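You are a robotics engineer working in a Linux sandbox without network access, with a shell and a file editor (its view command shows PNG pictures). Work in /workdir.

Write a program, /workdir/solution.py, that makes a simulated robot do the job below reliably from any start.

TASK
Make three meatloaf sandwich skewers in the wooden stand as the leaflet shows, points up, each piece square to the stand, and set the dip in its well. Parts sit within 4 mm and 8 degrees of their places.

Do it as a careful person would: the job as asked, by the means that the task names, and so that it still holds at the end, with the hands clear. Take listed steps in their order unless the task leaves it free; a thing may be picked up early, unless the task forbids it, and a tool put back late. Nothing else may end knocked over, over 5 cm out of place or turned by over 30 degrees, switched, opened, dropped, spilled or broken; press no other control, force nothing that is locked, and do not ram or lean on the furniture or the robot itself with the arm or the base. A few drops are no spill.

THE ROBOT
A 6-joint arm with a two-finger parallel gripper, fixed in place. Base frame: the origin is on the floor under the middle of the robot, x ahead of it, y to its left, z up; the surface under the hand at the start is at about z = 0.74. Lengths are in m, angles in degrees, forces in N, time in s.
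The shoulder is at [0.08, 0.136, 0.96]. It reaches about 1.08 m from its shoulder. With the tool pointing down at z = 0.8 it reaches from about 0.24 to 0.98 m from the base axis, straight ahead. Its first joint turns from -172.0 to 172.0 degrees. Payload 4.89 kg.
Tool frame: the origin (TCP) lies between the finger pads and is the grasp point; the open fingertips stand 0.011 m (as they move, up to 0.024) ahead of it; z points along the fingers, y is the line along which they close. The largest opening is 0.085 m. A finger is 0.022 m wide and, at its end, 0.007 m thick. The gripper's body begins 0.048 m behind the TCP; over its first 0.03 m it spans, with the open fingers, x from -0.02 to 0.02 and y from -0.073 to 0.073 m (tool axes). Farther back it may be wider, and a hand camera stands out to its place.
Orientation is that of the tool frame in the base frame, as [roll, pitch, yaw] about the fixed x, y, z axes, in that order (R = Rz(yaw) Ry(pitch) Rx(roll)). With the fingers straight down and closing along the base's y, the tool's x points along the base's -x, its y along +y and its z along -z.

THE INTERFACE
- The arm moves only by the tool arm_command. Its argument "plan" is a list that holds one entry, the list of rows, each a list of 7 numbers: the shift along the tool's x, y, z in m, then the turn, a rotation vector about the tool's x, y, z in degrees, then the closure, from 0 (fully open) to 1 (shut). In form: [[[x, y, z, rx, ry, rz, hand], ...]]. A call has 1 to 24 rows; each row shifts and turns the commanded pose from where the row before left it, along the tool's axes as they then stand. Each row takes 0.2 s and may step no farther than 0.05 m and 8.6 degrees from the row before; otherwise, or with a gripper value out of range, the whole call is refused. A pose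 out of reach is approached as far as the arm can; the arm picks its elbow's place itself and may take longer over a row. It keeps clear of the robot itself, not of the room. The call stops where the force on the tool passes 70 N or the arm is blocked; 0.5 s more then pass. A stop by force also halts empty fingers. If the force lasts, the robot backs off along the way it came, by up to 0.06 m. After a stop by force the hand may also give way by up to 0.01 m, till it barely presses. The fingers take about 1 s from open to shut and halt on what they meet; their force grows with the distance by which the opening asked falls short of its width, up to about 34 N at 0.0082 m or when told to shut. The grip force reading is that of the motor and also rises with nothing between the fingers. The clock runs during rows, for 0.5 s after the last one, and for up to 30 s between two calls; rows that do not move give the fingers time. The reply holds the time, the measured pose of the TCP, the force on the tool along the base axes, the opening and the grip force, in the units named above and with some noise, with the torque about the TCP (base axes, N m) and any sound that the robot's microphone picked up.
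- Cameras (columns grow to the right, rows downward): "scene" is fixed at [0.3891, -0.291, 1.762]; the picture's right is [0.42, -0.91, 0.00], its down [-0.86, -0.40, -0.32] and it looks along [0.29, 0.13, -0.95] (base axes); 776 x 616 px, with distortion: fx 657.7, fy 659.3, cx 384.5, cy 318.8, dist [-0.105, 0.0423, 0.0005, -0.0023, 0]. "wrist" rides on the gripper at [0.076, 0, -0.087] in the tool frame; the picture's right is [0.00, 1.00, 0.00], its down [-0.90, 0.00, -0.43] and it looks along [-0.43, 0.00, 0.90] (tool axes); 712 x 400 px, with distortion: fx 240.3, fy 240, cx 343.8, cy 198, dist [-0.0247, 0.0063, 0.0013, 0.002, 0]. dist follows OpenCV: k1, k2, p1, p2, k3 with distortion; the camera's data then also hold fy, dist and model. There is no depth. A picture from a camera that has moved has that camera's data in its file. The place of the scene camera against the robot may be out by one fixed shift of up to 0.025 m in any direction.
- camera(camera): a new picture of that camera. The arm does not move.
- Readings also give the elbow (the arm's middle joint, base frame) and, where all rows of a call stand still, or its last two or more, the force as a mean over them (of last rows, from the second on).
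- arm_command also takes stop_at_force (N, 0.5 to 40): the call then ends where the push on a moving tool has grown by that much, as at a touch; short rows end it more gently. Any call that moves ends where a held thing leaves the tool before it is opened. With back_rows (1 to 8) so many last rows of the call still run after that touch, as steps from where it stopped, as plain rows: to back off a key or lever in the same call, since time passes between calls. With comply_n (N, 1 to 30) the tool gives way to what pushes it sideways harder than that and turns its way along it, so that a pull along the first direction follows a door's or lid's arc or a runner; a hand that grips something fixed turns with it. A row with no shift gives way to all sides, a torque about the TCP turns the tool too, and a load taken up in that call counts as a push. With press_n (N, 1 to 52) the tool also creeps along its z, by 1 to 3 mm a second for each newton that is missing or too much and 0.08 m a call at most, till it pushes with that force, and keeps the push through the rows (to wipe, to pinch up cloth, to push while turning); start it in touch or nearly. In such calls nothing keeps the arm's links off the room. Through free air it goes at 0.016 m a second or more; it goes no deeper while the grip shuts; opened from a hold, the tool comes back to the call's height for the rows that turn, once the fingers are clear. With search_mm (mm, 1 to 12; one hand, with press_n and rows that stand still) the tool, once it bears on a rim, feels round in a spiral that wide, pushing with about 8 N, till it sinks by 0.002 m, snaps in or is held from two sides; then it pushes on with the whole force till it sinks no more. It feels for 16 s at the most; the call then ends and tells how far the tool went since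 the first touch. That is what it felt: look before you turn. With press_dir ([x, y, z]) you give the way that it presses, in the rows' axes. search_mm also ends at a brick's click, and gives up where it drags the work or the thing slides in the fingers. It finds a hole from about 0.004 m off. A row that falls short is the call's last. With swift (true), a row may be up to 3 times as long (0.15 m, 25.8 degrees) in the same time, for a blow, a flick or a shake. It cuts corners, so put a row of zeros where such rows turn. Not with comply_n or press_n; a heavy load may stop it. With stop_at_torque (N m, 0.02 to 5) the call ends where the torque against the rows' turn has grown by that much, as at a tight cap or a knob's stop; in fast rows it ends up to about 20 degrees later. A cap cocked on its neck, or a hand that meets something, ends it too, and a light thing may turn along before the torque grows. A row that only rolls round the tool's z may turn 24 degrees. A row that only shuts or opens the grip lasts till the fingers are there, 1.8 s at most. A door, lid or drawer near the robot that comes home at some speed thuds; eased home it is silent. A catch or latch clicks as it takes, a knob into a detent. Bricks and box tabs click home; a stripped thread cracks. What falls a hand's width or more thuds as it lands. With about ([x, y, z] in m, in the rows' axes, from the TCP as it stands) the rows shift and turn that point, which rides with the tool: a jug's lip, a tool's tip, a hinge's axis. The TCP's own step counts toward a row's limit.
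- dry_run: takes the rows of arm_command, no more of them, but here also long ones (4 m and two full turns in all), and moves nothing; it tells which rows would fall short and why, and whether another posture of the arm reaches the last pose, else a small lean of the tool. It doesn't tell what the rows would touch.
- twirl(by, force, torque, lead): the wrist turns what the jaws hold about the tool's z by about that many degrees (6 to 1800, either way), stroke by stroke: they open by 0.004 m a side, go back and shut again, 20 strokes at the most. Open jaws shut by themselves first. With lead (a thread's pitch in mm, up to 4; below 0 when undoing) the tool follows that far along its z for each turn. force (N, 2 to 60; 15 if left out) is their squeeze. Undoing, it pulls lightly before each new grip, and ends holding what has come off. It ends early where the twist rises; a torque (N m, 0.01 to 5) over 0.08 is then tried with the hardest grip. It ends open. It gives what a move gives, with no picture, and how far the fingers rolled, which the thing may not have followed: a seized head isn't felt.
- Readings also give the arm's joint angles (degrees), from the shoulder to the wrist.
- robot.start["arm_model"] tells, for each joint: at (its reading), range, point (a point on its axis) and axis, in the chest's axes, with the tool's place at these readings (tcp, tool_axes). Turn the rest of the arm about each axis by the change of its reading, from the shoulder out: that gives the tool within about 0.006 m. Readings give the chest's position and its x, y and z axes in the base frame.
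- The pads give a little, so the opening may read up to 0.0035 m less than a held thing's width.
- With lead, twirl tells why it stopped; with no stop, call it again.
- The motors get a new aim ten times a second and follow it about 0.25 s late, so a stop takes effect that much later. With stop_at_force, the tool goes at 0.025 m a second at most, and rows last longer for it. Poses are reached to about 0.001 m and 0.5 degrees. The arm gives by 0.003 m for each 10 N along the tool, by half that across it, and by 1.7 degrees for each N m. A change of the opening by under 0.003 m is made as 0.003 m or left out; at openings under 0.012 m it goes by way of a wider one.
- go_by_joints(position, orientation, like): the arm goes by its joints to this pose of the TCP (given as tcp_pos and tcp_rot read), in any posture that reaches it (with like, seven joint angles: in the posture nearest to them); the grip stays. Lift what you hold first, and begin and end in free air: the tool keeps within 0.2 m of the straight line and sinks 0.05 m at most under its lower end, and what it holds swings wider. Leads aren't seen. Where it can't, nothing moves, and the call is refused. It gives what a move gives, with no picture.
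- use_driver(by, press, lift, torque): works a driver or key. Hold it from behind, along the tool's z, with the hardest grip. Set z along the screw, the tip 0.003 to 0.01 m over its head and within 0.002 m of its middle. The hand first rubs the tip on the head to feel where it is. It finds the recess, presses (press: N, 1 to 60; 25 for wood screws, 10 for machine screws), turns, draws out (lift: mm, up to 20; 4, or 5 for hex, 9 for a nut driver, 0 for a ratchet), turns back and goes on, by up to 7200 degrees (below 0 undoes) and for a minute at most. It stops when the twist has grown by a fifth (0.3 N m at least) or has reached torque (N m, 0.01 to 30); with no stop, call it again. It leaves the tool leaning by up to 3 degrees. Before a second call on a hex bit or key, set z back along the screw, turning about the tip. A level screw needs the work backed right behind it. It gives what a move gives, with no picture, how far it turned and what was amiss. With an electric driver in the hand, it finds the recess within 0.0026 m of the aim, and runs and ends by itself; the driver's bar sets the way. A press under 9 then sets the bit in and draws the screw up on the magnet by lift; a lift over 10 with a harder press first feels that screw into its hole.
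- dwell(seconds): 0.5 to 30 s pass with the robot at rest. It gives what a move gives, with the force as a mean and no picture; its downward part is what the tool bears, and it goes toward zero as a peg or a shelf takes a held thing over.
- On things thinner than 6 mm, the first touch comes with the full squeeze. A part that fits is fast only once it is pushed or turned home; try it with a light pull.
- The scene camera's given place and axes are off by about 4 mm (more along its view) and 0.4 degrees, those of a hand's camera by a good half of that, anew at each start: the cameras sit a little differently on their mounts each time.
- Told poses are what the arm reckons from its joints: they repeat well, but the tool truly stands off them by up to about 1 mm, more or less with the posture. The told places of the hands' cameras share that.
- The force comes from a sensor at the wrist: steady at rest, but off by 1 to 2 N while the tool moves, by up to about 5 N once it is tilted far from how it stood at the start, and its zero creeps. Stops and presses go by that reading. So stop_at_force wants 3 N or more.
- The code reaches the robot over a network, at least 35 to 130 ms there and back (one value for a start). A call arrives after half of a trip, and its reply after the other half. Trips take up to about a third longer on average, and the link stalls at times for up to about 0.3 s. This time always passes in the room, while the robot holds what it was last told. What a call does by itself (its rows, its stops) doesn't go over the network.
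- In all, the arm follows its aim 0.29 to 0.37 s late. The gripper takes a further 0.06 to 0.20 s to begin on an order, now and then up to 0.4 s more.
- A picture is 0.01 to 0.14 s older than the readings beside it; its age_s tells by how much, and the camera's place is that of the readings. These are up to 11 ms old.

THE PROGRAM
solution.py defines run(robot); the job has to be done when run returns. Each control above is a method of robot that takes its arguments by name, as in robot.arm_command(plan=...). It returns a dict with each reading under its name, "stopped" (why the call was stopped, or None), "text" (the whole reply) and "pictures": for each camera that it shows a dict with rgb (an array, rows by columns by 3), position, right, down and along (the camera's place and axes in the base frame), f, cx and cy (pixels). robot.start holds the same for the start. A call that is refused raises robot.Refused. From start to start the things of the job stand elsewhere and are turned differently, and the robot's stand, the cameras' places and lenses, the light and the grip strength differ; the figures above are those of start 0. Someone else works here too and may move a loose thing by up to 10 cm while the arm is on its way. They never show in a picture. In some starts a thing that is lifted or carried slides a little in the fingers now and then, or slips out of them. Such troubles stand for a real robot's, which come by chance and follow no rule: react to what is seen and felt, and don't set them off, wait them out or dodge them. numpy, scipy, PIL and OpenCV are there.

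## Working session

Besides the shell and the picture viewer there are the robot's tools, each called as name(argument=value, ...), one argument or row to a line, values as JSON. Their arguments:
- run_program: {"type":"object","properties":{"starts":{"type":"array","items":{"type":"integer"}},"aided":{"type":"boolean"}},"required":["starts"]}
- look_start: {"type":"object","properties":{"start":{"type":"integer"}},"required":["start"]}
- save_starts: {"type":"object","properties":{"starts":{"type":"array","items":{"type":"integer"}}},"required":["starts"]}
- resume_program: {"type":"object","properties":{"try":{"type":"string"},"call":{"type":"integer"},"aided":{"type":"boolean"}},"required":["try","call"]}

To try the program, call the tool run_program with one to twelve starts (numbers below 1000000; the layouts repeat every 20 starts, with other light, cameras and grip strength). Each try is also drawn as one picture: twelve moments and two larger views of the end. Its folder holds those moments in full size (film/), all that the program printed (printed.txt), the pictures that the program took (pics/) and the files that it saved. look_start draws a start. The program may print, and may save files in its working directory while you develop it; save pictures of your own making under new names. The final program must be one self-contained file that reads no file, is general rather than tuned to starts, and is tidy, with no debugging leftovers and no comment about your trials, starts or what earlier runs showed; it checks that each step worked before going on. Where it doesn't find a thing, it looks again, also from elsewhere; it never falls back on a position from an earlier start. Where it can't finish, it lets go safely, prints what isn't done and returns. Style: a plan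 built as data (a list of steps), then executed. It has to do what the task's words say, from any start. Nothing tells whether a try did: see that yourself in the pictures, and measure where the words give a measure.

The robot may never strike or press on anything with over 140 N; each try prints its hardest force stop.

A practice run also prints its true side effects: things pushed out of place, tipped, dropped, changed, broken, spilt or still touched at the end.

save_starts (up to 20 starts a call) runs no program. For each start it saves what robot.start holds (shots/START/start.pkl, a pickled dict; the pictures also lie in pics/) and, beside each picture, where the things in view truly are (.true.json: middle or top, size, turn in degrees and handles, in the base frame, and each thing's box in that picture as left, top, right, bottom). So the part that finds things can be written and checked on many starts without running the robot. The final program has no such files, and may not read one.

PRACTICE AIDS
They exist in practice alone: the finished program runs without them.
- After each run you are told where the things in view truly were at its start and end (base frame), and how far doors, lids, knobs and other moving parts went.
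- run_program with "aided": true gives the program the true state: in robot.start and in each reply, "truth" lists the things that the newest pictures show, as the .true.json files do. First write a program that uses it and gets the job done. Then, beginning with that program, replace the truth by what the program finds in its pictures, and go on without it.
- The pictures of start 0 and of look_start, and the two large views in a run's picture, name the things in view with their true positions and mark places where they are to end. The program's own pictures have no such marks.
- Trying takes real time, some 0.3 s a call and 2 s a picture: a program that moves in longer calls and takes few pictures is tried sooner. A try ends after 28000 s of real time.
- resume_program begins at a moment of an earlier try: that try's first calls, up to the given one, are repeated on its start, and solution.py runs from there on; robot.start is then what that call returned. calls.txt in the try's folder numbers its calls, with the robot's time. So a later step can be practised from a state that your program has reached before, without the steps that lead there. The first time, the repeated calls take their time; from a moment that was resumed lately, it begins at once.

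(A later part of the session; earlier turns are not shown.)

```bash
cd /workdir && cat src/a_head.py src/b_view.py src/c_stand.py
```

```text
"""Make three meatloaf sandwich skewers in the wooden stand and set the dip in its well.

The job is the list PLAN near the end of the file; run() works through it.  Every place
comes from the hand camera, whose mounting is first calibrated on the holes of the stand.
Lengths are in metres, forces in newtons and angles in degrees.
"""
from dataclasses import dataclass
from functools import lru_cache
from itertools import product
from typing import Callable

import cv2
import numpy as np
from scipy import ndimage, optimize
from scipy.spatial.transform import Rotation


# --------------------------------------------------------------------------- the parts

@dataclass(frozen=True)
class Kind:
    """A sort of loose part."""
    name: str
    width: float
    height: float
    is_round: bool
    count: int
    grips: tuple            # openings for a hold that leaves no dent, the lightest first
    hues: tuple = ()        # of its face in glare and in shade, as log(red / green), log(blue / green)
    slant: float = 7.0      # largest slant in the fingers with which it can be put in its place

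    @property
    def size(self):
        return np.array([self.width, self.width, self.height])


TOAST = Kind("toast", 0.046, 0.014, False, 6, (0.0433, 0.0423), ((0.11, -0.34), (0.38, -0.64)))
MEATLOAF = Kind("meatloaf", 0.045, 0.016, False, 3, (0.0423, 0.0415), ((0.20, -0.12), (0.42, -0.36)))
CHEESE = Kind("cheese", 0.047, 0.010, False, 1, (0.0449, 0.0441), ((0.18, -0.80), (0.26, -1.60)))
TOMATO = Kind("tomato", 0.046, 0.010, True, 1, (0.0441,), ((0.55, -0.12), (1.20, -0.54)))
CUCUMBER = Kind("cucumber", 0.044, 0.010, True, 1, (0.0420,), ((-0.07, -0.30), (-0.14, -0.55)))
DIP = Kind("dip", 0.0446, 0.038, True, 1, (0.0425,))
SKEWER = Kind("skewer", 0.0042, 0.105, True, 3, (0.0,), slant=52.0)
FOODS = (TOAST, MEATLOAF, CHEESE, TOMATO, CUCUMBER)

TABLE_Z = 0.74                      # first guess only; heights are measured from the stand
BOARD_THICKNESS = 0.012
BOARD_HUE = np.array([-0.13, 0.06])
FOOD_HOLE = 0.007
DIP_RIM = 0.0208                    # radius of the middle of the pot's rim
SKEWER_POINT = 0.008
SKEWER_LEAN = 0.045                 # largest slope that the play of a hole allows
STAND_SIZE = np.array([0.084, 0.300, 0.024])
STAND_HOLE = 0.005
STAND_HOLE_DEPTH = 0.020
STAND_HOLES = (0.112, 0.040, -0.032)    # along the stand from its middle, as on the leaflet
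STAND_WELL = -0.108
WELL_RADIUS = 0.0233
WELL_DEPTH = 0.020
RACK_SIZE = np.array([0.024, 0.126, 0.020])
RACK_PITCH = 0.045

UP = np.array([0.0, 0.0, 1.0])


def dbg(*a): pass #DBG


class Trouble(Exception):
    """A step could not be done."""


# --------------------------------------------------------------------------- geometry

def turn(axis, degrees):
    return Rotation.from_euler(axis, degrees, degrees=True).as_matrix()


def tipped(lean):
    """The rotation by a horizontal rotation vector, in radians."""
    return Rotation.from_rotvec([lean[0], lean[1], 0.0]).as_matrix()


def pointing_down(yaw, pitch=0.0):
    """Tool axes with the fingers down; at yaw 0 the camera is on the robot's side."""
    return turn("z", yaw) @ turn("y", 180.0 + pitch)


def wrap(degrees, period=360.0):
    return (degrees + period / 2) % period - period / 2


def unit(vector):
    return vector / np.linalg.norm(vector, axis=-1, keepdims=True)


def at_height(point, z):
    return np.array([point[0], point[1], z])


def flat_distance(a, b):
    return float(np.hypot(a[0] - b[0], a[1] - b[1]))


def circle(radius, count=24):
    angles = np.arange(count) * 2 * np.pi / count
    return radius * np.column_stack([np.cos(angles), np.sin(angles), np.zeros(count)])


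def plane_grid(middle, half, step):
    """Points of a level rectangle; rows run along x and columns along y."""
    xs, ys = (np.arange(-round(h / step), round(h / step) + 1) * step for h in half)
    return np.stack(np.broadcast_arrays(xs[:, None], ys[None, :], 0.0), -1) + middle


@dataclass(eq=False)
class Block:
    """A box or an upright cylinder, placed by the middle of its top face."""
    top: np.ndarray
    axes: np.ndarray
    size: np.ndarray
    is_round: bool = False
    kind: Kind = None

    @classmethod
    def of(cls, kind, top, axes=None):
        return cls(np.array(top, float), np.eye(3) if axes is None else axes, kind.size, kind.is_round, kind)

    @property
    def middle(self):
        return self.top - self.axes[:, 2] * self.size[2] / 2

    @property
    def yaw(self):
        return float(np.degrees(np.arctan2(self.axes[1, 0], self.axes[0, 0])))

    @property
    def tilt(self):
        return float(np.degrees(np.arccos(np.clip(self.axes[2, 2], -1, 1))))

    def point(self, x=0.0, y=0.0, z=0.0):
        return self.top + self.axes @ [x, y, z]

    def local(self, points):
        return (points - self.top) @ self.axes

    def surface(self, spacing=0.006):
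        """Points on the block's sides."""
        ring = circle(1.0, 32)
        ring /= 1.0 if self.is_round else np.abs(ring).max(1, keepdims=True)
        depths = np.linspace(0, self.size[2], 2 + int(self.size[2] / spacing))
        return self.top + (ring * self.size / 2 - depths[:, None, None] * UP).reshape(-1, 3) @ self.axes.T

    def beside(self, points):
        """Signed distance of points from the block's outline, in the plane of its top."""
        local = self.local(points)[..., :2]
        if self.is_round:
            return np.linalg.norm(local, axis=-1) - self.size[0] / 2
        out = np.abs(local) - self.size[:2] / 2
        return np.linalg.norm(np.maximum(out, 0), axis=-1) + np.minimum(out.max(-1), 0)

    def distance(self, points):
        """Signed distance of points from the block."""
        side = self.beside(points)
        over = np.abs(self.local(points)[..., 2] + self.size[2] / 2) - self.size[2] / 2
        return np.hypot(np.maximum(side, 0), np.maximum(over, 0)) + np.minimum(np.maximum(side, over), 0)


# --------------------------------------------------------------------------- pictures

class View:
    """A picture of the hand camera with its geometry and a correction of its mounting."""

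    def __init__(self, picture, mount=np.zeros(6), hand=()):
        self.rgb = np.asarray(picture["rgb"], np.float32)
        told = np.column_stack([picture[name] for name in ("right", "down", "along")])
        self.told_axes = Rotation.from_matrix(told).as_matrix()
        self.told_position = np.array(picture["position"], float)
        self.focal = np.array([picture["f"], picture.get("fy", picture["f"])])
        self.principal = np.array([picture["cx"], picture["cy"]])
        self.dist = np.array(picture.get("dist", np.zeros(5)), float)
        self.remount(mount)
        self.clear = np.ones(self.rgb.shape[:2], np.float32)
        self.screens = ()           # level blocks that hide what lies lower behind them
        for corners in hand:
            self.cover(corners)

    def remount(self, mount):
        self.position = self.told_position + self.told_axes @ mount[:3]
        self.axes = self.told_axes @ Rotation.from_rotvec(mount[3:]).as_matrix()

    def cover(self, corners):
        """Mark what a convex body hides."""
        hull = cv2.convexHull(np.round(self.pixels(corners)).astype(np.int32))
        cv2.fillConvexPoly(self.clear, hull, 0.0)
        cv2.polylines(self.clear, [hull], True, 0.0, 7)

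    def pixels(self, points):
        local = (points - self.position) @ self.axes
        x, y = (np.clip(local[..., i] / np.maximum(local[..., 2], 1e-3), -2.5, 2.5) for i in (0, 1))
        k1, k2, p1, p2, k3 = self.dist
        r2 = x * x + y * y
        radial = 1 + r2 * (k1 + r2 * (k2 + r2 * k3))
        bent = np.stack([x * radial + 2 * p1 * x * y + p2 * (r2 + 2 * x * x),
                         y * radial + p1 * (r2 + 2 * y * y) + 2 * p2 * x * y], -1)
        return bent * self.focal + self.principal

    def ray(self, pixel):
        matrix = np.array([[self.focal[0], 0, self.principal[0]], [0, self.focal[1], self.principal[1]], [0, 0, 1]])
        ideal = cv2.undistortPoints(np.array([[pixel]], float), matrix, self.dist)[0, 0]
        return unit(self.axes @ [*ideal, 1.0])

    def slide(self, point, anchor, normal=UP):
        """Where the line of sight through a point meets the plane through an anchor."""
        sight = point - self.position
        return self.position + sight * ((anchor - self.position) @ normal / (sight @ normal))[..., None]

    def _sample(self, image, points, border):
        pixels = self.pixels(points).astype(np.float32)
        table = pixels.reshape(len(pixels), -1, 2)
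        values = cv2.remap(image, table, None, cv2.INTER_LINEAR, borderMode=border)
        return values.reshape(pixels.shape[:-1] + image.shape[2:])

    def colours(self, points):
        return self._sample(self.rgb, points, cv2.BORDER_REPLICATE)

    def sees(self, points):
        seen = self._sample(self.clear, points, cv2.BORDER_CONSTANT) > 0.99
        for block in self.screens:
            seen &= (points[..., 2] > block.top[2] - 0.002) | (block.beside(self.slide(points, block.top)) > 0.002)
        return seen


def hue_of(colours):
    logs = np.log(colours + 4.0)
    return np.stack([logs[..., 0] - logs[..., 1], logs[..., 2] - logs[..., 1]], -1)


def blueness(colours):
    """From 0 on wood and food to 1 on the board."""
    ratio = (colours[..., 2] + 4.0) / (colours[..., 0] + 4.0)
    return np.clip((ratio - 0.75) / 0.2, 0, 1)


def peaks(score, floor, reach):
    """Indices of the local maxima above a floor, the highest first."""
    found = np.argwhere((score == ndimage.maximum_filter(score, reach)) & (score > floor))
    return [tuple(index) for index in sorted(found, key=lambda index: -score[tuple(index)])]


def ring_extreme(image, radius, pick, count=12):
    """For each cell, the least or greatest value on a ring of cells round it."""
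    shifts = np.round(circle(radius, count)[:, :2]).astype(int)
    return pick([np.roll(image, shift, (0, 1)) for shift in shifts], axis=0)


def find_dots(view, grid, diameter, floor=0.22):
    """Dark dots of about the given diameter on a level grid of points."""
    step = grid[1, 0, 0] - grid[0, 0, 0]
    light = np.log(view.colours(grid).max(-1) + 8.0)
    light = ndimage.gaussian_filter(light, 0.2 * diameter / step)
    depth = ring_extreme(light, 1.2 * diameter / step, np.min) - light
    depth *= ndimage.minimum_filter(view.sees(grid), round(3 * diameter / step), mode="constant")
    return [grid[index] for index in peaks(depth, floor, round(2 * diameter / step))]


def climb(score, start, steps, rounds=12):
    """Raise a score, which takes a stack of parameter rows, by trying steps that shrink."""
    moves = np.stack(np.meshgrid(*[(0, -1, 1)] * len(start)), -1).reshape(-1, len(start))
    best, steps = np.array(start, float), np.array(steps, float)
    for _ in range(rounds):
        values = score(best + moves * steps)
        best = best + moves[values.argmax()] * steps
        if values.argmax() == 0:
            steps = steps / 2
    return best, float(values.max())


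def centre_dot(view, point, diameter, axes=np.eye(3), reach=0.0025):
    """The exact middle of the dark dot within reach of a point, in the plane of the axes; None if there is none."""
    spokes = circle(1.0, 32) @ axes.T
    blur = max(0.12 * diameter, 0.9 * np.linalg.norm(point - view.position) / view.focal[0])

    def rises(shifts):
        middles = (point + shifts @ axes[:, :2].T)[:, None]
        inner, outer = (view.colours(middles + spokes * (diameter / 2 + k * blur)).max(-1) + 8.0 for k in (-1, 1))
        return (outer - inner) / (outer + inner)

    def score(shifts):
        rise = rises(shifts)
        return (rise / (np.abs(rise) + 0.4)).mean(1)

    shifts = plane_grid(np.zeros(3), (reach, reach), diameter / 14).reshape(-1, 3)[:, :2]
    shift, _ = climb(score, shifts[score(shifts).argmax()], (diameter / 28,) * 2, 6)
    middle = point + axes[:, :2] @ shift
    is_dot = np.percentile(rises(shift[None]), 20) > 0.06
    return middle if is_dot and view.sees(middle + spokes * 0.7 * diameter).all() else None


def triangulate(sightings):
    """The point nearest to lines of sight, given as (view, point), and its largest miss."""
    across = [np.eye(3) - np.outer(*[unit(point - view.position)] * 2) for view, point in sightings]
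    origins = [view.position for view, _ in sightings]
    point = np.linalg.solve(sum(across), sum(a @ o for a, o in zip(across, origins)))
    return point, max(np.linalg.norm(a @ (point - o)) for a, o in zip(across, origins))


# --------------------------------------------------------------------------- the fixed things

def find_stand(view):
    """The stand as a brown rectangle on the blue board, roughly; None if it is not in view."""
    step = 0.004
    top_z = TABLE_Z + BOARD_THICKNESS + STAND_SIZE[2]
    grid = plane_grid(at_height(view.position, top_z), (0.6, 0.6), step)
    seen = view.sees(grid)
    blue = np.where(seen, blueness(view.colours(grid)), 0.5).astype(np.float32)
    patch = plane_grid(np.zeros(3), (0.19, 0.19), step)
    best, stand = 0.6, None
    for yaw in range(-90, 90, 2):
        block = Block(np.zeros(3), turn("z", yaw), STAND_SIZE)
        beside = block.beside(patch)
        inside, band = beside < -0.004, (beside > 0.006) & (beside < 0.022)
        score = cv2.filter2D(blue, -1, (band / band.sum() - inside / inside.sum()).astype(np.float32))
        index = np.unravel_index(score.argmax(), score.shape)
        if score[index] > best:
            best, stand = score[index], Block(grid[index], block.axes, STAND_SIZE)
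    return stand


def stand_holes(stand):
    return np.array([stand.point(y=y) for y in STAND_HOLES])


def stand_from_holes(holes):
    along = unit(at_height(holes[0] - holes[-1], 0.0))
    axes = np.column_stack([np.cross(along, UP), along, UP])
    return Block(holes.mean(0) - along * np.mean(STAND_HOLES), axes, STAND_SIZE)


def orient_stand(view, rough):
    """The stand placed by its three holes, which also tell the end with the well; None if not seen."""
    dots = find_dots(view, plane_grid(rough.top, (0.17, 0.17), 0.001), STAND_HOLE, floor=0.12)
    best, stand = 0.002, None
    for flip in (0, 180):
        guess = stand_holes(Block(rough.top, rough.axes @ turn("z", flip), STAND_SIZE))
        near = [[dot for dot in dots if flat_distance(dot, hole) < 0.014] for hole in guess]
        for holes in (np.array([a, b, c]) for a in near[0] for b in near[1] for c in near[2]):
            miss = np.linalg.norm(holes[0] + holes[2] - 2 * holes[1]) / 2
            if miss < best:
                best, stand = miss, stand_from_holes(holes)
    return stand


def calibrate(views, stand):
    """Fit the camera's mounting and the stand's place to the holes as seen in several views."""
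    marks = list(stand_holes(stand))
    sizes = [STAND_HOLE] * 3
    for sighting in spot_foods(views[0], stand.top[2] - STAND_SIZE[2]):
        if 0.02 < stand.beside(sighting.point) < 0.15:
            marks.append(sighting.point)
            sizes.append(FOOD_HOLE)
    seen = []
    for view in views:
        for index, (mark, size) in enumerate(zip(marks, sizes)):
            dots = find_dots(view, plane_grid(mark, (0.022, 0.022), 0.001), size)
            dot = centre_dot(view, dots[0], size) if dots else None
            if dot is not None and unit(view.position - dot)[2] > 0.5:
                seen.append((view, index, view.pixels(dot)))
    if min(sum(index == hole for _, index, _ in seen) for hole in range(3)) < 3:
        return None

    def unpack(x):
        placed = Block(x[6:9], turn("z", np.degrees(x[9])), STAND_SIZE)
        return x[:6], placed, np.vstack([stand_holes(placed), x[10:].reshape(-1, 3)])

    def misses(x):
        mount, _, points = unpack(x)
        for view in views:
            view.remount(mount)
        in_pictures = [view.pixels(points[index]) - pixel for view, index, pixel in seen]
        return np.concatenate(in_pictures + [mount[:3] / 0.02, mount[3:] / 0.03, x[10:] - start[10:]])

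    start = np.concatenate([np.zeros(6), stand.top, [np.radians(stand.yaw)], *marks[3:]])
    fit = optimize.least_squares(misses, start, x_scale=0.001, loss="cauchy", f_scale=0.5)
    if np.median(np.abs(misses(fit.x)[:2 * len(seen)])) > 0.6:
        return None
    return unpack(fit.x)[:2]


def find_board(views, stand):
    """The blue board, from the straight edges between blue and wood round the stand."""
    step = 0.001
    grid = plane_grid(stand.point(z=-STAND_SIZE[2]), (0.36, 0.62), 0.003)
    blue = sum(view.sees(grid) * (blueness(view.colours(grid)) - 0.5) for view in views) > 0
    labels, _ = ndimage.label(ndimage.binary_opening(blue, iterations=3))
    board = labels == 1 + np.bincount(labels.ravel(), minlength=2)[1:].argmax()
    if board.sum() * 0.003 ** 2 < 0.08:
        return None
    (x, y), size, yaw = cv2.minAreaRect(np.float32(grid[board][:, :2] * 1000))
    middle, size = np.array([x / 1000, y / 1000, grid[0, 0, 2]]), np.array(size) / 1000
    offsets = np.arange(-0.04, 0.02, step)

    def edge(axes, axis, sign):
        lengthwise = np.linspace(-0.45, 0.45, 80)[:, None, None] * size[1 - axis] * axes[:, 1 - axis]
        points = middle + lengthwise + sign * (size[axis] / 2 + offsets[:, None]) * axes[:, axis]
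        seen = np.array([view.sees(points).all(1) for view in views])
        blue = np.array([blueness(view.colours(points)) for view in views])[seen].reshape(-1, len(offsets))
        drop = -ndimage.gaussian_filter1d(blue, 1.5, axis=1, order=1).sum(0)
        return drop.max(), sign * (size[axis] / 2 + offsets[drop.argmax()])

    def sides(axes):
        return np.array([[edge(axes, axis, sign) for sign in (-1, 1)] for axis in (0, 1)])

    axes = max((turn("z", yaw + more) for more in np.arange(-3, 3.1, 0.25)), key=lambda a: sides(a)[..., 0].sum())
    limits = sides(axes)[..., 1]
    return Block(middle + axes[:, :2] @ limits.mean(1), axes, np.array([*np.ptp(limits, axis=1), BOARD_THICKNESS]))


class Clutter:
    """Whatever stands beside the board and is not a part, such as the leaflet, taken as a steep mound."""
    STEP = 0.004
    SLOPE = 0.35

    def __init__(self, views, board, things):
        self.table_z = board.top[2] - BOARD_THICKNESS
        grid = plane_grid(at_height(board.top, self.table_z), (0.40, 0.60), self.STEP)
        self.corner = grid[0, 0, :2]
        beside = board.beside(grid)
        looks, wood = np.zeros(grid.shape[:2]), np.zeros(grid.shape[:2], bool)
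        for view in views:
            seen = view.sees(grid)
            hue = hue_of(view.colours(grid))
            fringe = seen & (beside > 0.01) & (beside < 0.035)
            if fringe.sum() > 200:
                wood |= seen & (np.linalg.norm(hue - np.median(hue[fringe], 0), axis=-1) < 0.13)
                looks += seen
        other = (looks > 0) & ~ndimage.binary_opening(wood) & (beside > 0.008)
        for thing in things:
            other &= thing.beside(grid) > 0.008
        other = ndimage.binary_opening(other, iterations=2)
        self.gap = (ndimage.distance_transform_edt(~other) - ndimage.distance_transform_edt(other)) * self.STEP

    def distance(self, points):
        cells = np.moveaxis((points[..., :2] - self.corner) / self.STEP, -1, 0)
        gap = ndimage.map_coordinates(self.gap, cells, order=1, mode="nearest")
        return gap + self.SLOPE * (points[..., 2] - self.table_z)


# --------------------------------------------------------------------------- the skewers

@dataclass
class Shaft:
    """A standing skewer: a point of its axis inside the hole, and its slope."""
    pivot: np.ndarray
    slope: np.ndarray

    def at(self, z):
        return at_height(self.pivot[:2] + self.slope * (z - self.pivot[2]), z)


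def find_rack(views, stand, board):
    """The rack, from the row of three thin upright lines that stand in it; None if they are not seen."""
    step = 0.002
    reach = np.abs(stand.axes.T @ board.axes) @ board.size / 2
    grid = plane_grid(np.zeros(3), reach[:2], step) @ stand.axes.T + board.top
    total, looks = np.zeros(grid.shape[:2]), np.zeros(grid.shape[:2])
    for view in views:
        sight = (grid - view.position) * [1, 1, 0]
        aside = 0.0045 * np.cross(unit(sight + 1e-9), UP)
        ridge = []
        for height in np.linspace(RACK_SIZE[2] + 0.008, 0.085, 7):
            left, mid, right = (np.log(view.colours(grid + UP * height + k * aside) + 8.0) for k in (-1, 0, 1))
            rise = np.minimum(left - mid, right - mid).clip(0) + np.minimum(mid - left, mid - right).clip(0)
            ridge.append(np.sqrt(np.minimum(rise.max(-1), 0.4)))
        good = view.sees(grid + UP * 0.03) & view.sees(grid + UP * 0.085) & (np.linalg.norm(sight, axis=-1) > 0.08)
        total += good * np.log(ndimage.maximum_filter(np.mean(ridge, 0), 2) + 0.05)
        looks += good
    line = (np.exp(total / np.maximum(looks, 1)) - 0.05) * (looks > 2) * (stand.beside(grid) > 0.008)
    row = np.min([ndimage.shift(line, (0, k * RACK_PITCH / step), order=1) for k in (-1, 0, 1)], axis=0)
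    index = np.unravel_index(row.argmax(), row.shape)
    if row[index] < 0.2:
        return None
    dbg('rack score', row[index], [row[i] for i in peaks(row,0,15)[1:2]])
    return Block(grid[index] + UP * RACK_SIZE[2], stand.axes, RACK_SIZE)


def fit_shaft(views, pivot, low, high, play):
    """Fit the two edges of a standing skewer between two heights, its pivot within play of the given one.

    None if the views show no skewer there.
    """
    step = 0.0002
    offsets = np.arange(-75, 76) * step
    heights = np.arange(low, high, 0.0015)
    shifts = plane_grid(np.zeros(3), (play, play), 0.0004).reshape(-1, 1, 3)
    slopes = plane_grid(np.zeros(3), (SKEWER_LEAN,) * 2, 0.003).reshape(-1, 3)
    slopes = slopes[None, np.linalg.norm(slopes, axis=1) <= SKEWER_LEAN] + UP
    ends = [pivot + shifts + slopes * (z - pivot[2]) for z in (low, high)]
    share = np.linspace(0, 1, len(heights))[:, None, None]
    lines = np.arange(len(offsets))[:, None] * (1 - share) + np.arange(len(offsets)) * share
    scores = []
    for view in views:
        ahead = unit(at_height(pivot - view.position, 0.0))
        aside = np.cross(ahead, UP)
        strip = at_height(pivot, 0.0) + heights[:, None, None] * UP + offsets[:, None] * aside
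        seen = view.sees(strip)[:, 40:-40].all(1)
        if seen.mean() < 0.5:
            continue
        light = np.log(view.colours(strip) + 8.0)
        slope = ndimage.gaussian_filter(light, (1.0, 1.5, 0), order=(0, 1, 0), mode="nearest")
        edge = np.linalg.norm(slope, axis=-1) / step * 0.001
        edge = edge / (edge + 0.3)
        left, right = (ndimage.shift(edge, (0, k * SKEWER.width / 2 / step), order=1) for k in (-1, 1))
        pair = np.sqrt(left * right)
        table = np.mean([np.interp(lines[i], np.arange(len(offsets)), pair[i]) for i in np.flatnonzero(seen)], 0)
        cells = []
        for end in ends:
            sight = end - view.position
            cells.append((sight @ aside) * ((pivot - view.position) @ ahead) / (sight @ ahead) / step + 75)
        scores.append(ndimage.map_coordinates(table, cells, order=1) - np.median(table))
    if len(scores) < 2:
        return None
    score = np.mean(scores, 0)
    i, j = np.unravel_index(score.argmax(), score.shape)
    dbg('shaft', shifts[i, 0, :2] * 1000, np.degrees(slopes[0, j, :2]), np.array([s[i,j] for s in scores]), np.array([s.max() for s in scores]))
    contrast = np.median([one[i, j] for one in scores])
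    return Shaft(pivot + shifts[i, 0], slopes[0, j, :2]) if contrast > 0.12 else None


def sight_point(view, skewer):
    """How far down its axis a view puts a held skewer's point, a dark wedge between the fingers; None if it does not show."""
    slides = np.arange(-0.004, 0.048, 0.00025)
    tips = skewer.top + np.stack(np.broadcast_arrays(0.0, np.linspace(-0.0008, 0.0008, 5), -slides[:, None]), -1) @ skewer.axes.T

    def light(across, depths):
        spots = np.array([(0.0, across, -depth) for depth in depths]) @ skewer.axes.T
        return np.log(view.colours(tips[:, :, None] + spots).max(-1) + 8.0).mean(-1)

    ground = np.min([light(across, (-0.002, -0.0013, -0.0006)) for across in np.linspace(-0.0012, 0.0012, 7)], axis=0)
    wedge = (ground - light(0.0, (0.0015, 0.0022, 0.003, 0.004))).max(1)
    sight_point.wedge = wedge #DBG
    return float(slides[wedge.argmax()]) if wedge.max() > 0.2 else None
```

```bash
cd /workdir && cat src/d_things.py src/d_tstray.py
```

```text
# --------------------------------------------------------------------------- the loose things

@dataclass
class Sighting:
    """The hole of a piece in one view, with the look of the face round it."""
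    view: View
    point: np.ndarray
    colour: np.ndarray
    uneven: float
    mottle: float


def ground_in_view(view, z, step):
    """A level grid under the camera, and where the view on it is steep enough to judge."""
    height = view.position[2] - z
    grid = plane_grid(at_height(view.position, z), (1.25 * height,) * 2, step)
    good = view.sees(grid) & (np.linalg.norm(grid - at_height(view.position, z), axis=-1) < 1.25 * height)
    rows, columns = np.flatnonzero(good.any(1)), np.flatnonzero(good.any(0))
    return grid[rows[0]:rows[-1] + 1, columns[0]:columns[-1] + 1]


def face_look(view, top):
    """The colour of a piece's face, how its hue changes round the hole, and how mottled it is."""
    colours = view.colours(top + np.stack([circle(radius, 32) for radius in (0.009, 0.0115, 0.014)], 1))
    colour = np.median(colours, (0, 1))
    uneven = np.percentile(np.linalg.norm(hue_of(colours).mean(1) - hue_of(colour), axis=-1), 85) - 0.3 * saturation(colour) ** 2
    green = np.log(colours[..., 1] + 8.0)
    mottle = np.median(np.abs(green - (np.roll(green, 2, 0) + np.roll(green, -2, 0)) / 2))
    return colour, uneven, mottle


def saturation(colour):
    return float(np.linalg.norm(hue_of(colour)))


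def hue_miss(colour, kind, cast=0.0):
    """The distance of a colour's hue from those of a kind; where red or green is clipped, it may truly be brighter."""
    boosts = (plane_grid(np.array([0.3, 0.3, 0.0]), (0.3, 0.3), 0.1) * (colour > 250)).reshape(-1, 3)
    pale, deep = np.array(kind.hues)
    hues = hue_of(colour * np.exp(boosts)) - cast - pale
    share = np.clip(hues @ (deep - pale) / np.sum((deep - pale) ** 2), 0, 1)
    return float(np.min(np.linalg.norm(hues - share[:, None] * (deep - pale), axis=1) + 0.1 * boosts.max(1)))


def looks_like(colour, kind, cast):
    return hue_miss(colour, kind, cast) < 0.08 + 0.11 * saturation(colour)


def colour_cast(views, board):
    """The tint of light and camera, read off the board."""
    grid = plane_grid(np.zeros(3), board.size[:2] / 2, 0.01) @ board.axes.T + board.top
    colours = np.vstack([view.colours(grid)[view.sees(grid)] for view in views])
    return np.median(hue_of(colours[blueness(colours) > 0.9]), 0) - BOARD_HUE


def spot_foods(view, board_z):
    """Pierced pieces in one view: a dark dot in an evenly coloured face."""
    found = []
    for dot in find_dots(view, ground_in_view(view, board_z + 0.012, 0.001), FOOD_HOLE):
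        colour, uneven, mottle = face_look(view, dot)
        if uneven < 0.35 and min(hue_miss(colour, kind) for kind in FOODS) < 0.25:
            dot = centre_dot(view, dot, FOOD_HOLE)
            if dot is not None:
                found.append(Sighting(view, dot, colour, uneven, mottle))
    return found


def match_holes(sightings, board_z):
    """Group sightings of the same hole; gives (point, sightings) for each hole."""
    def agrees(sighting, point):
        gap = np.linalg.norm(sighting.view.slide(sighting.point, point) - point)
        return gap < 0.008 * np.linalg.norm(point - sighting.view.position)

    groups = []
    for index, a in enumerate(sightings):
        for b in sightings[:index]:
            apart = unit(a.point - a.view.position) @ unit(b.point - b.view.position) < np.cos(np.radians(12))
            if a.view is not b.view and apart and flat_distance(a.point, b.point) < 0.08:
                point, _ = triangulate([(a.view, a.point), (b.view, b.point)])
                if -0.008 < point[2] - board_z < 0.075 and agrees(a, point):
                    group = [s for s in sightings if agrees(s, point)]
                    groups.append(group)
    holes, used = [], set()
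    for group in sorted(groups, key=len, reverse=True):
        if len(group) > 1 and not used & set(map(id, group)):
            used |= set(map(id, group))
            holes.append((triangulate([(s.view, s.point) for s in group])[0], group))
    return holes


def outline(shape):
    """Points on the upper edge of a kind or a block, in runs of four, and the outward direction at each."""
    if shape.is_round:
        outward = circle(1.0, 48)
        return (outward * shape.size / 2).reshape(-1, 4, 3), outward.reshape(-1, 4, 3)
    outward = np.repeat(circle(1.0, 4), 12, 0)
    lengthwise = np.cross(UP, outward) * np.tile(np.linspace(-0.42, 0.42, 12), 4)[:, None]
    return ((outward / 2 + lengthwise) * shape.size).reshape(-1, 4, 3), outward.reshape(-1, 4, 3)


def edge_support(views, shape, tops, axes):
    """How well the pictures show the edges of a kind or a block, from 0 to 1, for each of a stack of poses."""
    rim, outward = outline(shape)
    rim, outward = (np.einsum("nij,rkj->nrki", axes, v) for v in (rim - 0.0004 * outward, outward))
    normal = axes[:, None, None, :, 2]
    upper = rim + tops[:, None, None] - 0.0004 * normal
    total = weights = 0.0
    for view in views:
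        sight = unit(upper - view.position)
        across = unit(np.cross(np.cross(normal, outward), sight))
        across *= 0.9 * np.linalg.norm(tops[0] - view.position) / view.focal[0]
        facing = np.clip(-(sight * outward).sum(-1).mean(-1) / 0.15, 0, 1)
        for points, weight in ((upper, 1 - 0.6 * facing), (upper - normal * (shape.size[2] - 0.0008), 0.6 * facing)):
            jump = np.log((view.colours(points + across) + 8.0) / (view.colours(points - across) + 8.0))
            jump = np.linalg.norm(jump.mean(2), axis=-1)
            weight = weight * view.sees(points).all(-1)
            total = total + (weight * jump / (jump + 0.25)).sum(-1)
            weights = weights + weight.sum(-1)
    return total / np.maximum(weights, 1e-6)


def leaning_axes(rows):
    """Axes for rows of (yaw, lean about x, lean about y), in degrees."""
    lean = Rotation.from_rotvec(np.column_stack([rows[:, 1:], np.zeros(len(rows))]), degrees=True)
    return (lean * Rotation.from_euler("z", rows[:, :1], degrees=True)).as_matrix()


def fit_piece(views, kind, top, may_lie_flat):
    """The pose of a piece whose hole is at top, and the support that its edges give."""
    def score(rows):
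        return edge_support(views, kind, np.tile(top, (len(rows), 1)), leaning_axes(rows))

    yaws = [0.0] if kind.is_round else np.arange(0.0, 90.0, 4.0)
    spin = 0.0 if kind.is_round else 2.0
    rows = np.array([(yaw, 0, 0) for yaw in yaws])
    flat = climb(score, rows[score(rows).argmax()], (spin, 0, 0), 5)
    rows = np.array([(yaw, *lean[:2]) for yaw in yaws for tilt in (8, 15, 22, 29, 37) for lean in circle(tilt, 2 + tilt // 2)])
    leaning = max((climb(score, row, (spin, 3, 3), 8) for row in rows[np.argsort(-score(rows))[:3]]), key=lambda fit: fit[1])
    is_flat = may_lie_flat and (np.hypot(*leaning[0][1:]) < 8 or leaning[1] < 1.1 * flat[1])
    row, support = flat if is_flat else leaning
    return Block.of(kind, top, leaning_axes(row[None])[0]), support


def readings_of(top, group, rests, cast):
    """For each kind that a hole's face may belong to, the merit of that reading and the piece."""
    colour = max((sighting.colour for sighting in group), key=saturation)
    nearest = sorted((sighting.view for sighting in group), key=lambda view: np.linalg.norm(view.position - top))[:3]
    readings = {}
    for kind in FOODS:
        if looks_like(colour, kind, cast):
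            may_lie_flat = min(abs(top[2] - kind.height - z) for z in rests) < 0.003
            piece, support = fit_piece(nearest, kind, top, may_lie_flat)
            hovers = piece.tilt < 5 and not may_lie_flat
            readings[kind] = support - hue_miss(colour, kind, cast) - 0.1 * hovers, piece
            piece.merit=readings[kind][0]; piece.colour=colour; piece.all=readings #DBG
    return readings


def find_foods(views, board, stand, cast, wanted, expected):
    """The loose pieces that at least two of the views show; in doubt they are taken for the expected kinds."""
    board_z = board.top[2]
    rests = board_z, board_z - BOARD_THICKNESS, stand.top[2]
    holes = [readings_of(top, group, rests, cast)
             for top, group in match_holes([s for view in views for s in spot_foods(view, board_z)], board_z)
             if wanted(top) and min(s.uneven for s in group) < 0.06 and np.median([s.mottle for s in group]) < 0.1]
    seats = [(kind, 0.2) for kind in expected] + [(kind, 0.35) for kind in FOODS for _ in holes]
    gains = np.array([[hole[kind][0] - least if kind in hole else 0.0 for kind, least in seats] for hole in holes])
    gains = gains.reshape(len(holes), len(seats)).clip(0)
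    return [holes[i][seats[j][0]][1] for i, j in zip(*optimize.linear_sum_assignment(-gains)) if gains[i, j] > 0]


def rim_support(views, tops, axes):
    """How well the pictures show the pot's white rim, from 0 to 1, for each of a stack of poses."""
    outward = np.einsum("nij,kj->nki", axes, circle(1.0, 32))
    total = weights = 0.0
    for view in views:
        reach = max(0.0028, 2.2 * np.linalg.norm(tops[0] - view.position) / view.focal[0])
        inner, rim, outer = (np.log(view.colours(tops[:, None] + outward * (DIP_RIM + k * reach)) + 8.0) for k in (-1, 0, 1))
        step_in = (rim - inner)[..., 1:].mean(-1).clip(0)
        step_out = (rim - outer).max(-1).clip(0)
        seen = view.sees(tops[:, None] + outward * DIP_RIM)
        total = total + (seen * (0.6 * step_in / (step_in + 0.4) + 0.4 * step_out / (step_out + 0.2))).sum(-1)
        weights = weights + seen.sum(-1)
    return total / np.maximum(weights, 24)


def fit_pot(views, guess):
    """The pose of the pot whose rim is near a guess, and the support that the rim gives."""
    def score(rows):
        return rim_support(views, rows[:, :3], leaning_axes(np.column_stack([np.zeros(len(rows)), rows[:, 3:]])))

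    fits = []
    for lean in (np.zeros(3), *circle(18.0, 6)):
        rows = np.array([(*point, *lean[:2]) for dz in np.arange(-0.012, 0.013, 0.004)
                         for point in plane_grid(guess + UP * dz, (0.012, 0.012), 0.002).reshape(-1, 3)])
        fits.append(climb(score, rows[score(rows).argmax()], (0.001, 0.001, 0.002, 5, 5)))
    row, support = max(fits, key=lambda fit: fit[1])
    if np.hypot(*row[3:]) < 6:
        row, support = climb(score, (*row[:3], 0, 0), (0.0005, 0.0005, 0.0005, 0, 0), 6)
    return Block.of(DIP, row[:3], leaning_axes(np.array([[0, *row[3:]]]))[0]), support


def find_pot(views, board, foods):
    """The pot as a red disc inside a white rim; None if the views do not show it."""
    step = 0.002
    rim_z = board.top[2] + DIP.height - 0.004
    guesses = []
    for view in views:
        grid = ground_in_view(view, rim_z - 0.006, step)
        red = np.clip((hue_of(view.colours(grid))[..., 0] - 0.5) / 0.3, 0, 1) * view.sees(grid)
        red = ndimage.gaussian_filter(red, 0.008 / step)
        for index in peaks(red, 0.3, 15):
            if all(flat_distance(view.slide(grid[index], food.top), food.top) > 0.02 for food in foods):
                guesses.append((red[index], grid[index]))
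    best, pot, tried = 0.3, None, []
    for _, guess in sorted(guesses, key=lambda guess: -guess[0]):
        if len(tried) < 4 and all(flat_distance(guess, other) > 0.02 for other in tried):
            tried.append(guess)
            guess = at_height(np.mean([g for _, g in guesses if flat_distance(g, guess) < 0.02], 0), rim_z)
            showing = [view for view in views if view.sees(guess + circle(0.02, 8)).all()]
            showing = sorted(showing, key=lambda view: np.linalg.norm(view.position - guess))[:3]
            if len(showing) > 1:
                thing, support = fit_pot(showing, guess)
                if support > best:
                    best, pot = support, thing
    return pot


def fit_stand(views, guess, reach):
    """The stand placed by its edges, within reach of a guess; None if the views show no such edges."""
    def axes_of(rows):
        return guess.axes @ leaning_axes(np.column_stack([rows[:, 2], np.zeros((len(rows), 2))]))

    def score(rows):
        return edge_support(views, guess, guess.top + rows[:, :2] @ guess.axes[:, :2].T, axes_of(rows))

    shifts = plane_grid(np.zeros(3), (reach, reach), 0.001).reshape(-1, 3)
    rows = np.array([(x, y, yaw) for x, y, _ in shifts for yaw in np.arange(-300 * reach, 301 * reach, 0.3)])
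    row, support = climb(score, rows[score(rows).argmax()], (0.0005, 0.0005, 0.15), 8)
    dbg('fit_stand', row * [1000, 1000, 1], round(support, 2))
    return Block(guess.point(*row[:2]), axes_of(row[None])[0], STAND_SIZE) if support > 0.3 else None


def sight_top(view, thing, reach):
    """Where one view puts the middle of a thing's top, within reach and in the plane of that top; else None."""
    if thing.kind is not DIP:
        return centre_dot(view, thing.top, FOOD_HOLE, thing.axes, reach)

    def score(shifts):
        return rim_support([view], thing.top + shifts @ thing.axes[:, :2].T, np.tile(thing.axes, (len(shifts), 1, 1)))

    shifts = plane_grid(np.zeros(3), (reach, reach), 0.001).reshape(-1, 3)[:, :2]
    shift, support = climb(score, shifts[score(shifts).argmax()], (0.0005, 0.0005), 6)
    dbg('rim', round(support, 2))
    return thing.top + thing.axes[:, :2] @ shift if support > 0.35 else None


def lies_as_known(view, thing):
    """Whether a view shows a thing where it is thought to be, and turned that way."""
    top = sight_top(view, thing, 0.004)
    dbg('lies_as_known', None if top is None else (thing.local(top) * 1000, thing.kind is DIP or edge_support([view], thing.kind, top[None], thing.axes[None])))
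    if top is None or np.linalg.norm(top - thing.top) > 0.0025:
        return False
    return thing.is_round or edge_support([view], thing.kind, top[None], thing.axes[None])[0] > 0.25


def fit_stacked(views, kind, top, cast):
    """The pose of a level piece on a skewer, with its top near a point; None if there is no such piece."""
    def score(rows):
        return edge_support(views, kind, rows[:, :3], leaning_axes(np.column_stack([rows[:, 3], np.zeros((len(rows), 2))])))

    yaws = [0.0] if kind.is_round else np.arange(-45.0, 45.0, 3.0)
    rows = np.array([(*point, yaw) for point in plane_grid(top, (0.0036, 0.0036), 0.0012).reshape(-1, 3) for yaw in yaws])
    row, support = climb(score, rows[score(rows).argmax()], (0.0006, 0.0006, 0.0006, 0.0 if kind.is_round else 1.5))
    colour = max((face_look(view, row[:3])[0] for view in views), key=saturation)
    dbg('fit_stacked', kind.name, (row[:3] - top) * 1000, row[3], round(support, 2), colour, round(hue_miss(colour, kind, cast), 2))
    return Block.of(kind, row[:3], turn("z", row[3])) if support > 0.3 and looks_like(colour, kind, cast) else None
# --------------------------------------------------------------------------- a skewer that has gone astray

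ROD_SECTION = 0.0012 * np.array([-3, -1, 0, 1, 3])      # beside it, on it, beside it
UPRIGHT = 0.98                                          # upward part of the direction of a skewer that stands


def tones(colours):
    """Colours in terms that set steel apart: its hue counts for more than its glint."""
    return np.concatenate([2.2 * hue_of(colours), np.log(colours.mean(-1, keepdims=True) + 8.0)], -1)


def rod_look(sections):
    """How much tones at ROD_SECTION look like a thin rod on an even ground, from 0 to 1."""
    left, inner, right = sections[..., :1, :], sections[..., 1:4, :], sections[..., 4:, :]
    differs = np.sqrt(np.minimum(*(np.linalg.norm(inner - side, axis=-1) for side in (left, right)))).mean(-1) ** 2
    differs = (differs - 0.5 * np.linalg.norm(left - right, axis=-1)[..., 0]).clip(0)
    return differs / (differs + 0.25)


def rod_axes(along):
    """Axes with z along a rod and y level."""
    level = unit(np.cross(UP, along) + [0.0, 1e-9, 0.0])
    return np.column_stack([np.cross(level, unit(along)), level, unit(along)])


def rod_sections(view, lines, shares, offsets):
    """Tones across each of a stack of lines, given by their ends, and whether the view shows them."""
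    along = lines[:, 1:] - lines[:, :1]
    points = lines[:, :1] + along * shares[:, None]
    across = unit(np.cross(along, points - view.position))
    return tones(view.colours(points[:, :, None] + across[:, :, None] * offsets[:, None])), view.sees(points)


def rod_support(views, lines, samples=12):
    """How well the views agree on a rod along each of a stack of lines."""
    total = looks = 0.0
    for view in views:
        sections, seen = rod_sections(view, lines, np.linspace(0.0, 1.0, samples), ROD_SECTION)
        share = seen.mean(1)
        total = total + share * np.log(0.05 + (rod_look(sections) * seen).mean(1) / np.maximum(share, 0.01))
        looks = looks + share
    return (np.exp(total / np.maximum(looks, 0.01)) - 0.05) * (looks > 2)


def thin_lines(view, middle, clutter, count=10):
    """The stretches of thin line that stand out most in a view, laid on the level of a point."""
    step, half = ROD_SECTION[3], 0.032
    found = []
    for yaw in range(0, 180, 5):
        grid = middle + plane_grid(np.zeros(3), (0.2, 0.2), step) @ turn("z", yaw).T
        image = tones(view.colours(grid))
        look = rod_look(np.stack([np.roll(image, round(offset / step), 1) for offset in ROD_SECTION], -2))
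        look *= view.sees(grid) & (clutter.distance(grid) > 0.015)
        look = ndimage.uniform_filter1d(look, round(2 * half / step), axis=0, mode="constant")
        found += [(look[index], grid[index], turn("z", yaw)[:, 0]) for index in peaks(look, 0.15, 25)[:count]]
    lines = []
    for _, point, along in sorted(found, key=lambda line: -line[0]):
        if all(np.linalg.norm(point - np.linspace(*line, 5), axis=1).min() > 0.012 for line in lines):
            lines.append(np.array([point - half * along, point + half * along]))
    return lines[:count]


def refine_line(views, line):
    """Shift the ends of a line sideways on to the rod that the views show there."""
    def shifted(rows):
        return line + rows.reshape(-1, 2, 2) @ rod_axes(line[1] - line[0])[:, :2].T

    row, _ = climb(lambda rows: rod_support(views, shifted(rows), 60), np.zeros(4), (0.001,) * 4, 14)
    return shifted(row)[0]


def skewer_on(views, line):
    """The skewer on a line, its point at the end that tapers."""
    step = 0.0005
    along, lengths, offsets = unit(line[1] - line[0]), np.arange(-220, 221) * step, np.arange(-9, 10) * 0.0004
    evidence = 0.0
    for view in views:
        (section,), (seen,) = rod_sections(view, line.mean(0) + np.array([[0 * along, along]]), lengths, offsets)
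        left, right = section[:, :2].mean(1), section[:, -2:].mean(1)
        grounds = left[:, None], right[:, None], np.linspace(left, right, len(offsets), axis=1)
        differs = np.min([np.linalg.norm(section - ground, axis=-1) for ground in grounds], axis=0)
        evidence = evidence + (np.tanh(differs / 0.25) - 0.55) * seen[:, None]
    skewer_on.evidence = evidence #DBG

    def fit(sign):
        below = SKEWER.height / 2 - sign * np.arange(-105, 106) * step
        shape = np.abs(offsets) < SKEWER.width / 2 * np.clip(below / SKEWER_POINT, 0.15, 1)[:, None]
        scores = sum(np.correlate(column, mask.astype(float)) for column, mask in zip(evidence.T, shape.T))
        return scores.max(), lengths[105 + scores.argmax()], sign

    fits = [fit(sign) for sign in ((np.sign(along[2]),) if abs(along[2]) > UPRIGHT else (1, -1))]
    _, middle, sign = max(fits)
    dbg('skewer_on', along * sign, abs(fits[0][0] - fits[-1][0]))
    return Block.of(SKEWER, line.mean(0) + along * (middle + sign * SKEWER.height / 2), rod_axes(sign * along))


def shaft_line(skewer):
    """The ends of the part of a skewer that is as thick as can be."""
    return np.array([skewer.point(z=-SKEWER_POINT), skewer.point(z=0.002 - SKEWER.height)])


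def fit_stray(views, line):
    """The skewer near a line, and the support that the views give it; a line that runs on loses support."""
    for _ in range(2):
        skewer = skewer_on(views, refine_line(views, line))
        line = shaft_line(skewer)
    beyond = [[skewer.point(z=z), skewer.point(z=z + 0.025)] for z in (0.005, -SKEWER.height - 0.03)]
    support, *runs_on = rod_support(views, np.array([line, *beyond]), 40)
    return skewer, support - 0.5 * max(runs_on)


def can_rest(skewer, blocks, table_z):
    """Whether a skewer is clear of the blocks and yet borne by them on both sides of its middle, or stands in one."""
    axis = np.linspace(skewer.top, skewer.point(z=-SKEWER.height), 21)
    gaps = np.min([axis[:, 2] - table_z, *(block.distance(axis) for block in blocks)], axis=0)
    if skewer.axes[2, 2] > UPRIGHT:
        return gaps[-1] < 0.004 and gaps[:14].min() > 0.0
    return gaps.min() > -0.004 and max(gaps[:12].min(), gaps[9:].min()) < 0.007


def find_stray(views, middle, blocks, clutter):
    """A skewer near a point, in any pose that the blocks allow; None if the views show none."""
    heights = middle[2] + np.arange(-0.036, 0.1, 0.004)
    guesses = []
    for view in views:
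        for line in thin_lines(view, middle, clutter):
            first, second = ([view.slide(end, at_height(end, z)) for z in heights] for end in line)
            lines = np.array([(a, b) for a in first for b in second if np.linalg.norm(a - b) < SKEWER.height])
            inner = np.linspace(lines[:, 0], lines[:, 1], 5)
            free = np.min([block.distance(inner).mean(0) for block in (*blocks, clutter)], axis=0) > 0.0
            support = rod_support(views, lines) * free
            guesses.append((support.max(), lines[support.argmax()]))
    fits = [fit_stray(views, line) for support, line in sorted(guesses, key=lambda guess: -guess[0])[:8] if support > 0.2]
    fits = [(skewer, support) for skewer, support in fits if support > 0.2 and can_rest(skewer, blocks, clutter.table_z)
            and clutter.distance(at_height(skewer.middle, clutter.table_z)[None]) > 0.012]
    dbg('find_stray', [(fit[0].middle, round(fit[1], 2)) for fit in fits])
    return max(fits, key=lambda fit: fit[1])[0] if fits else None
```

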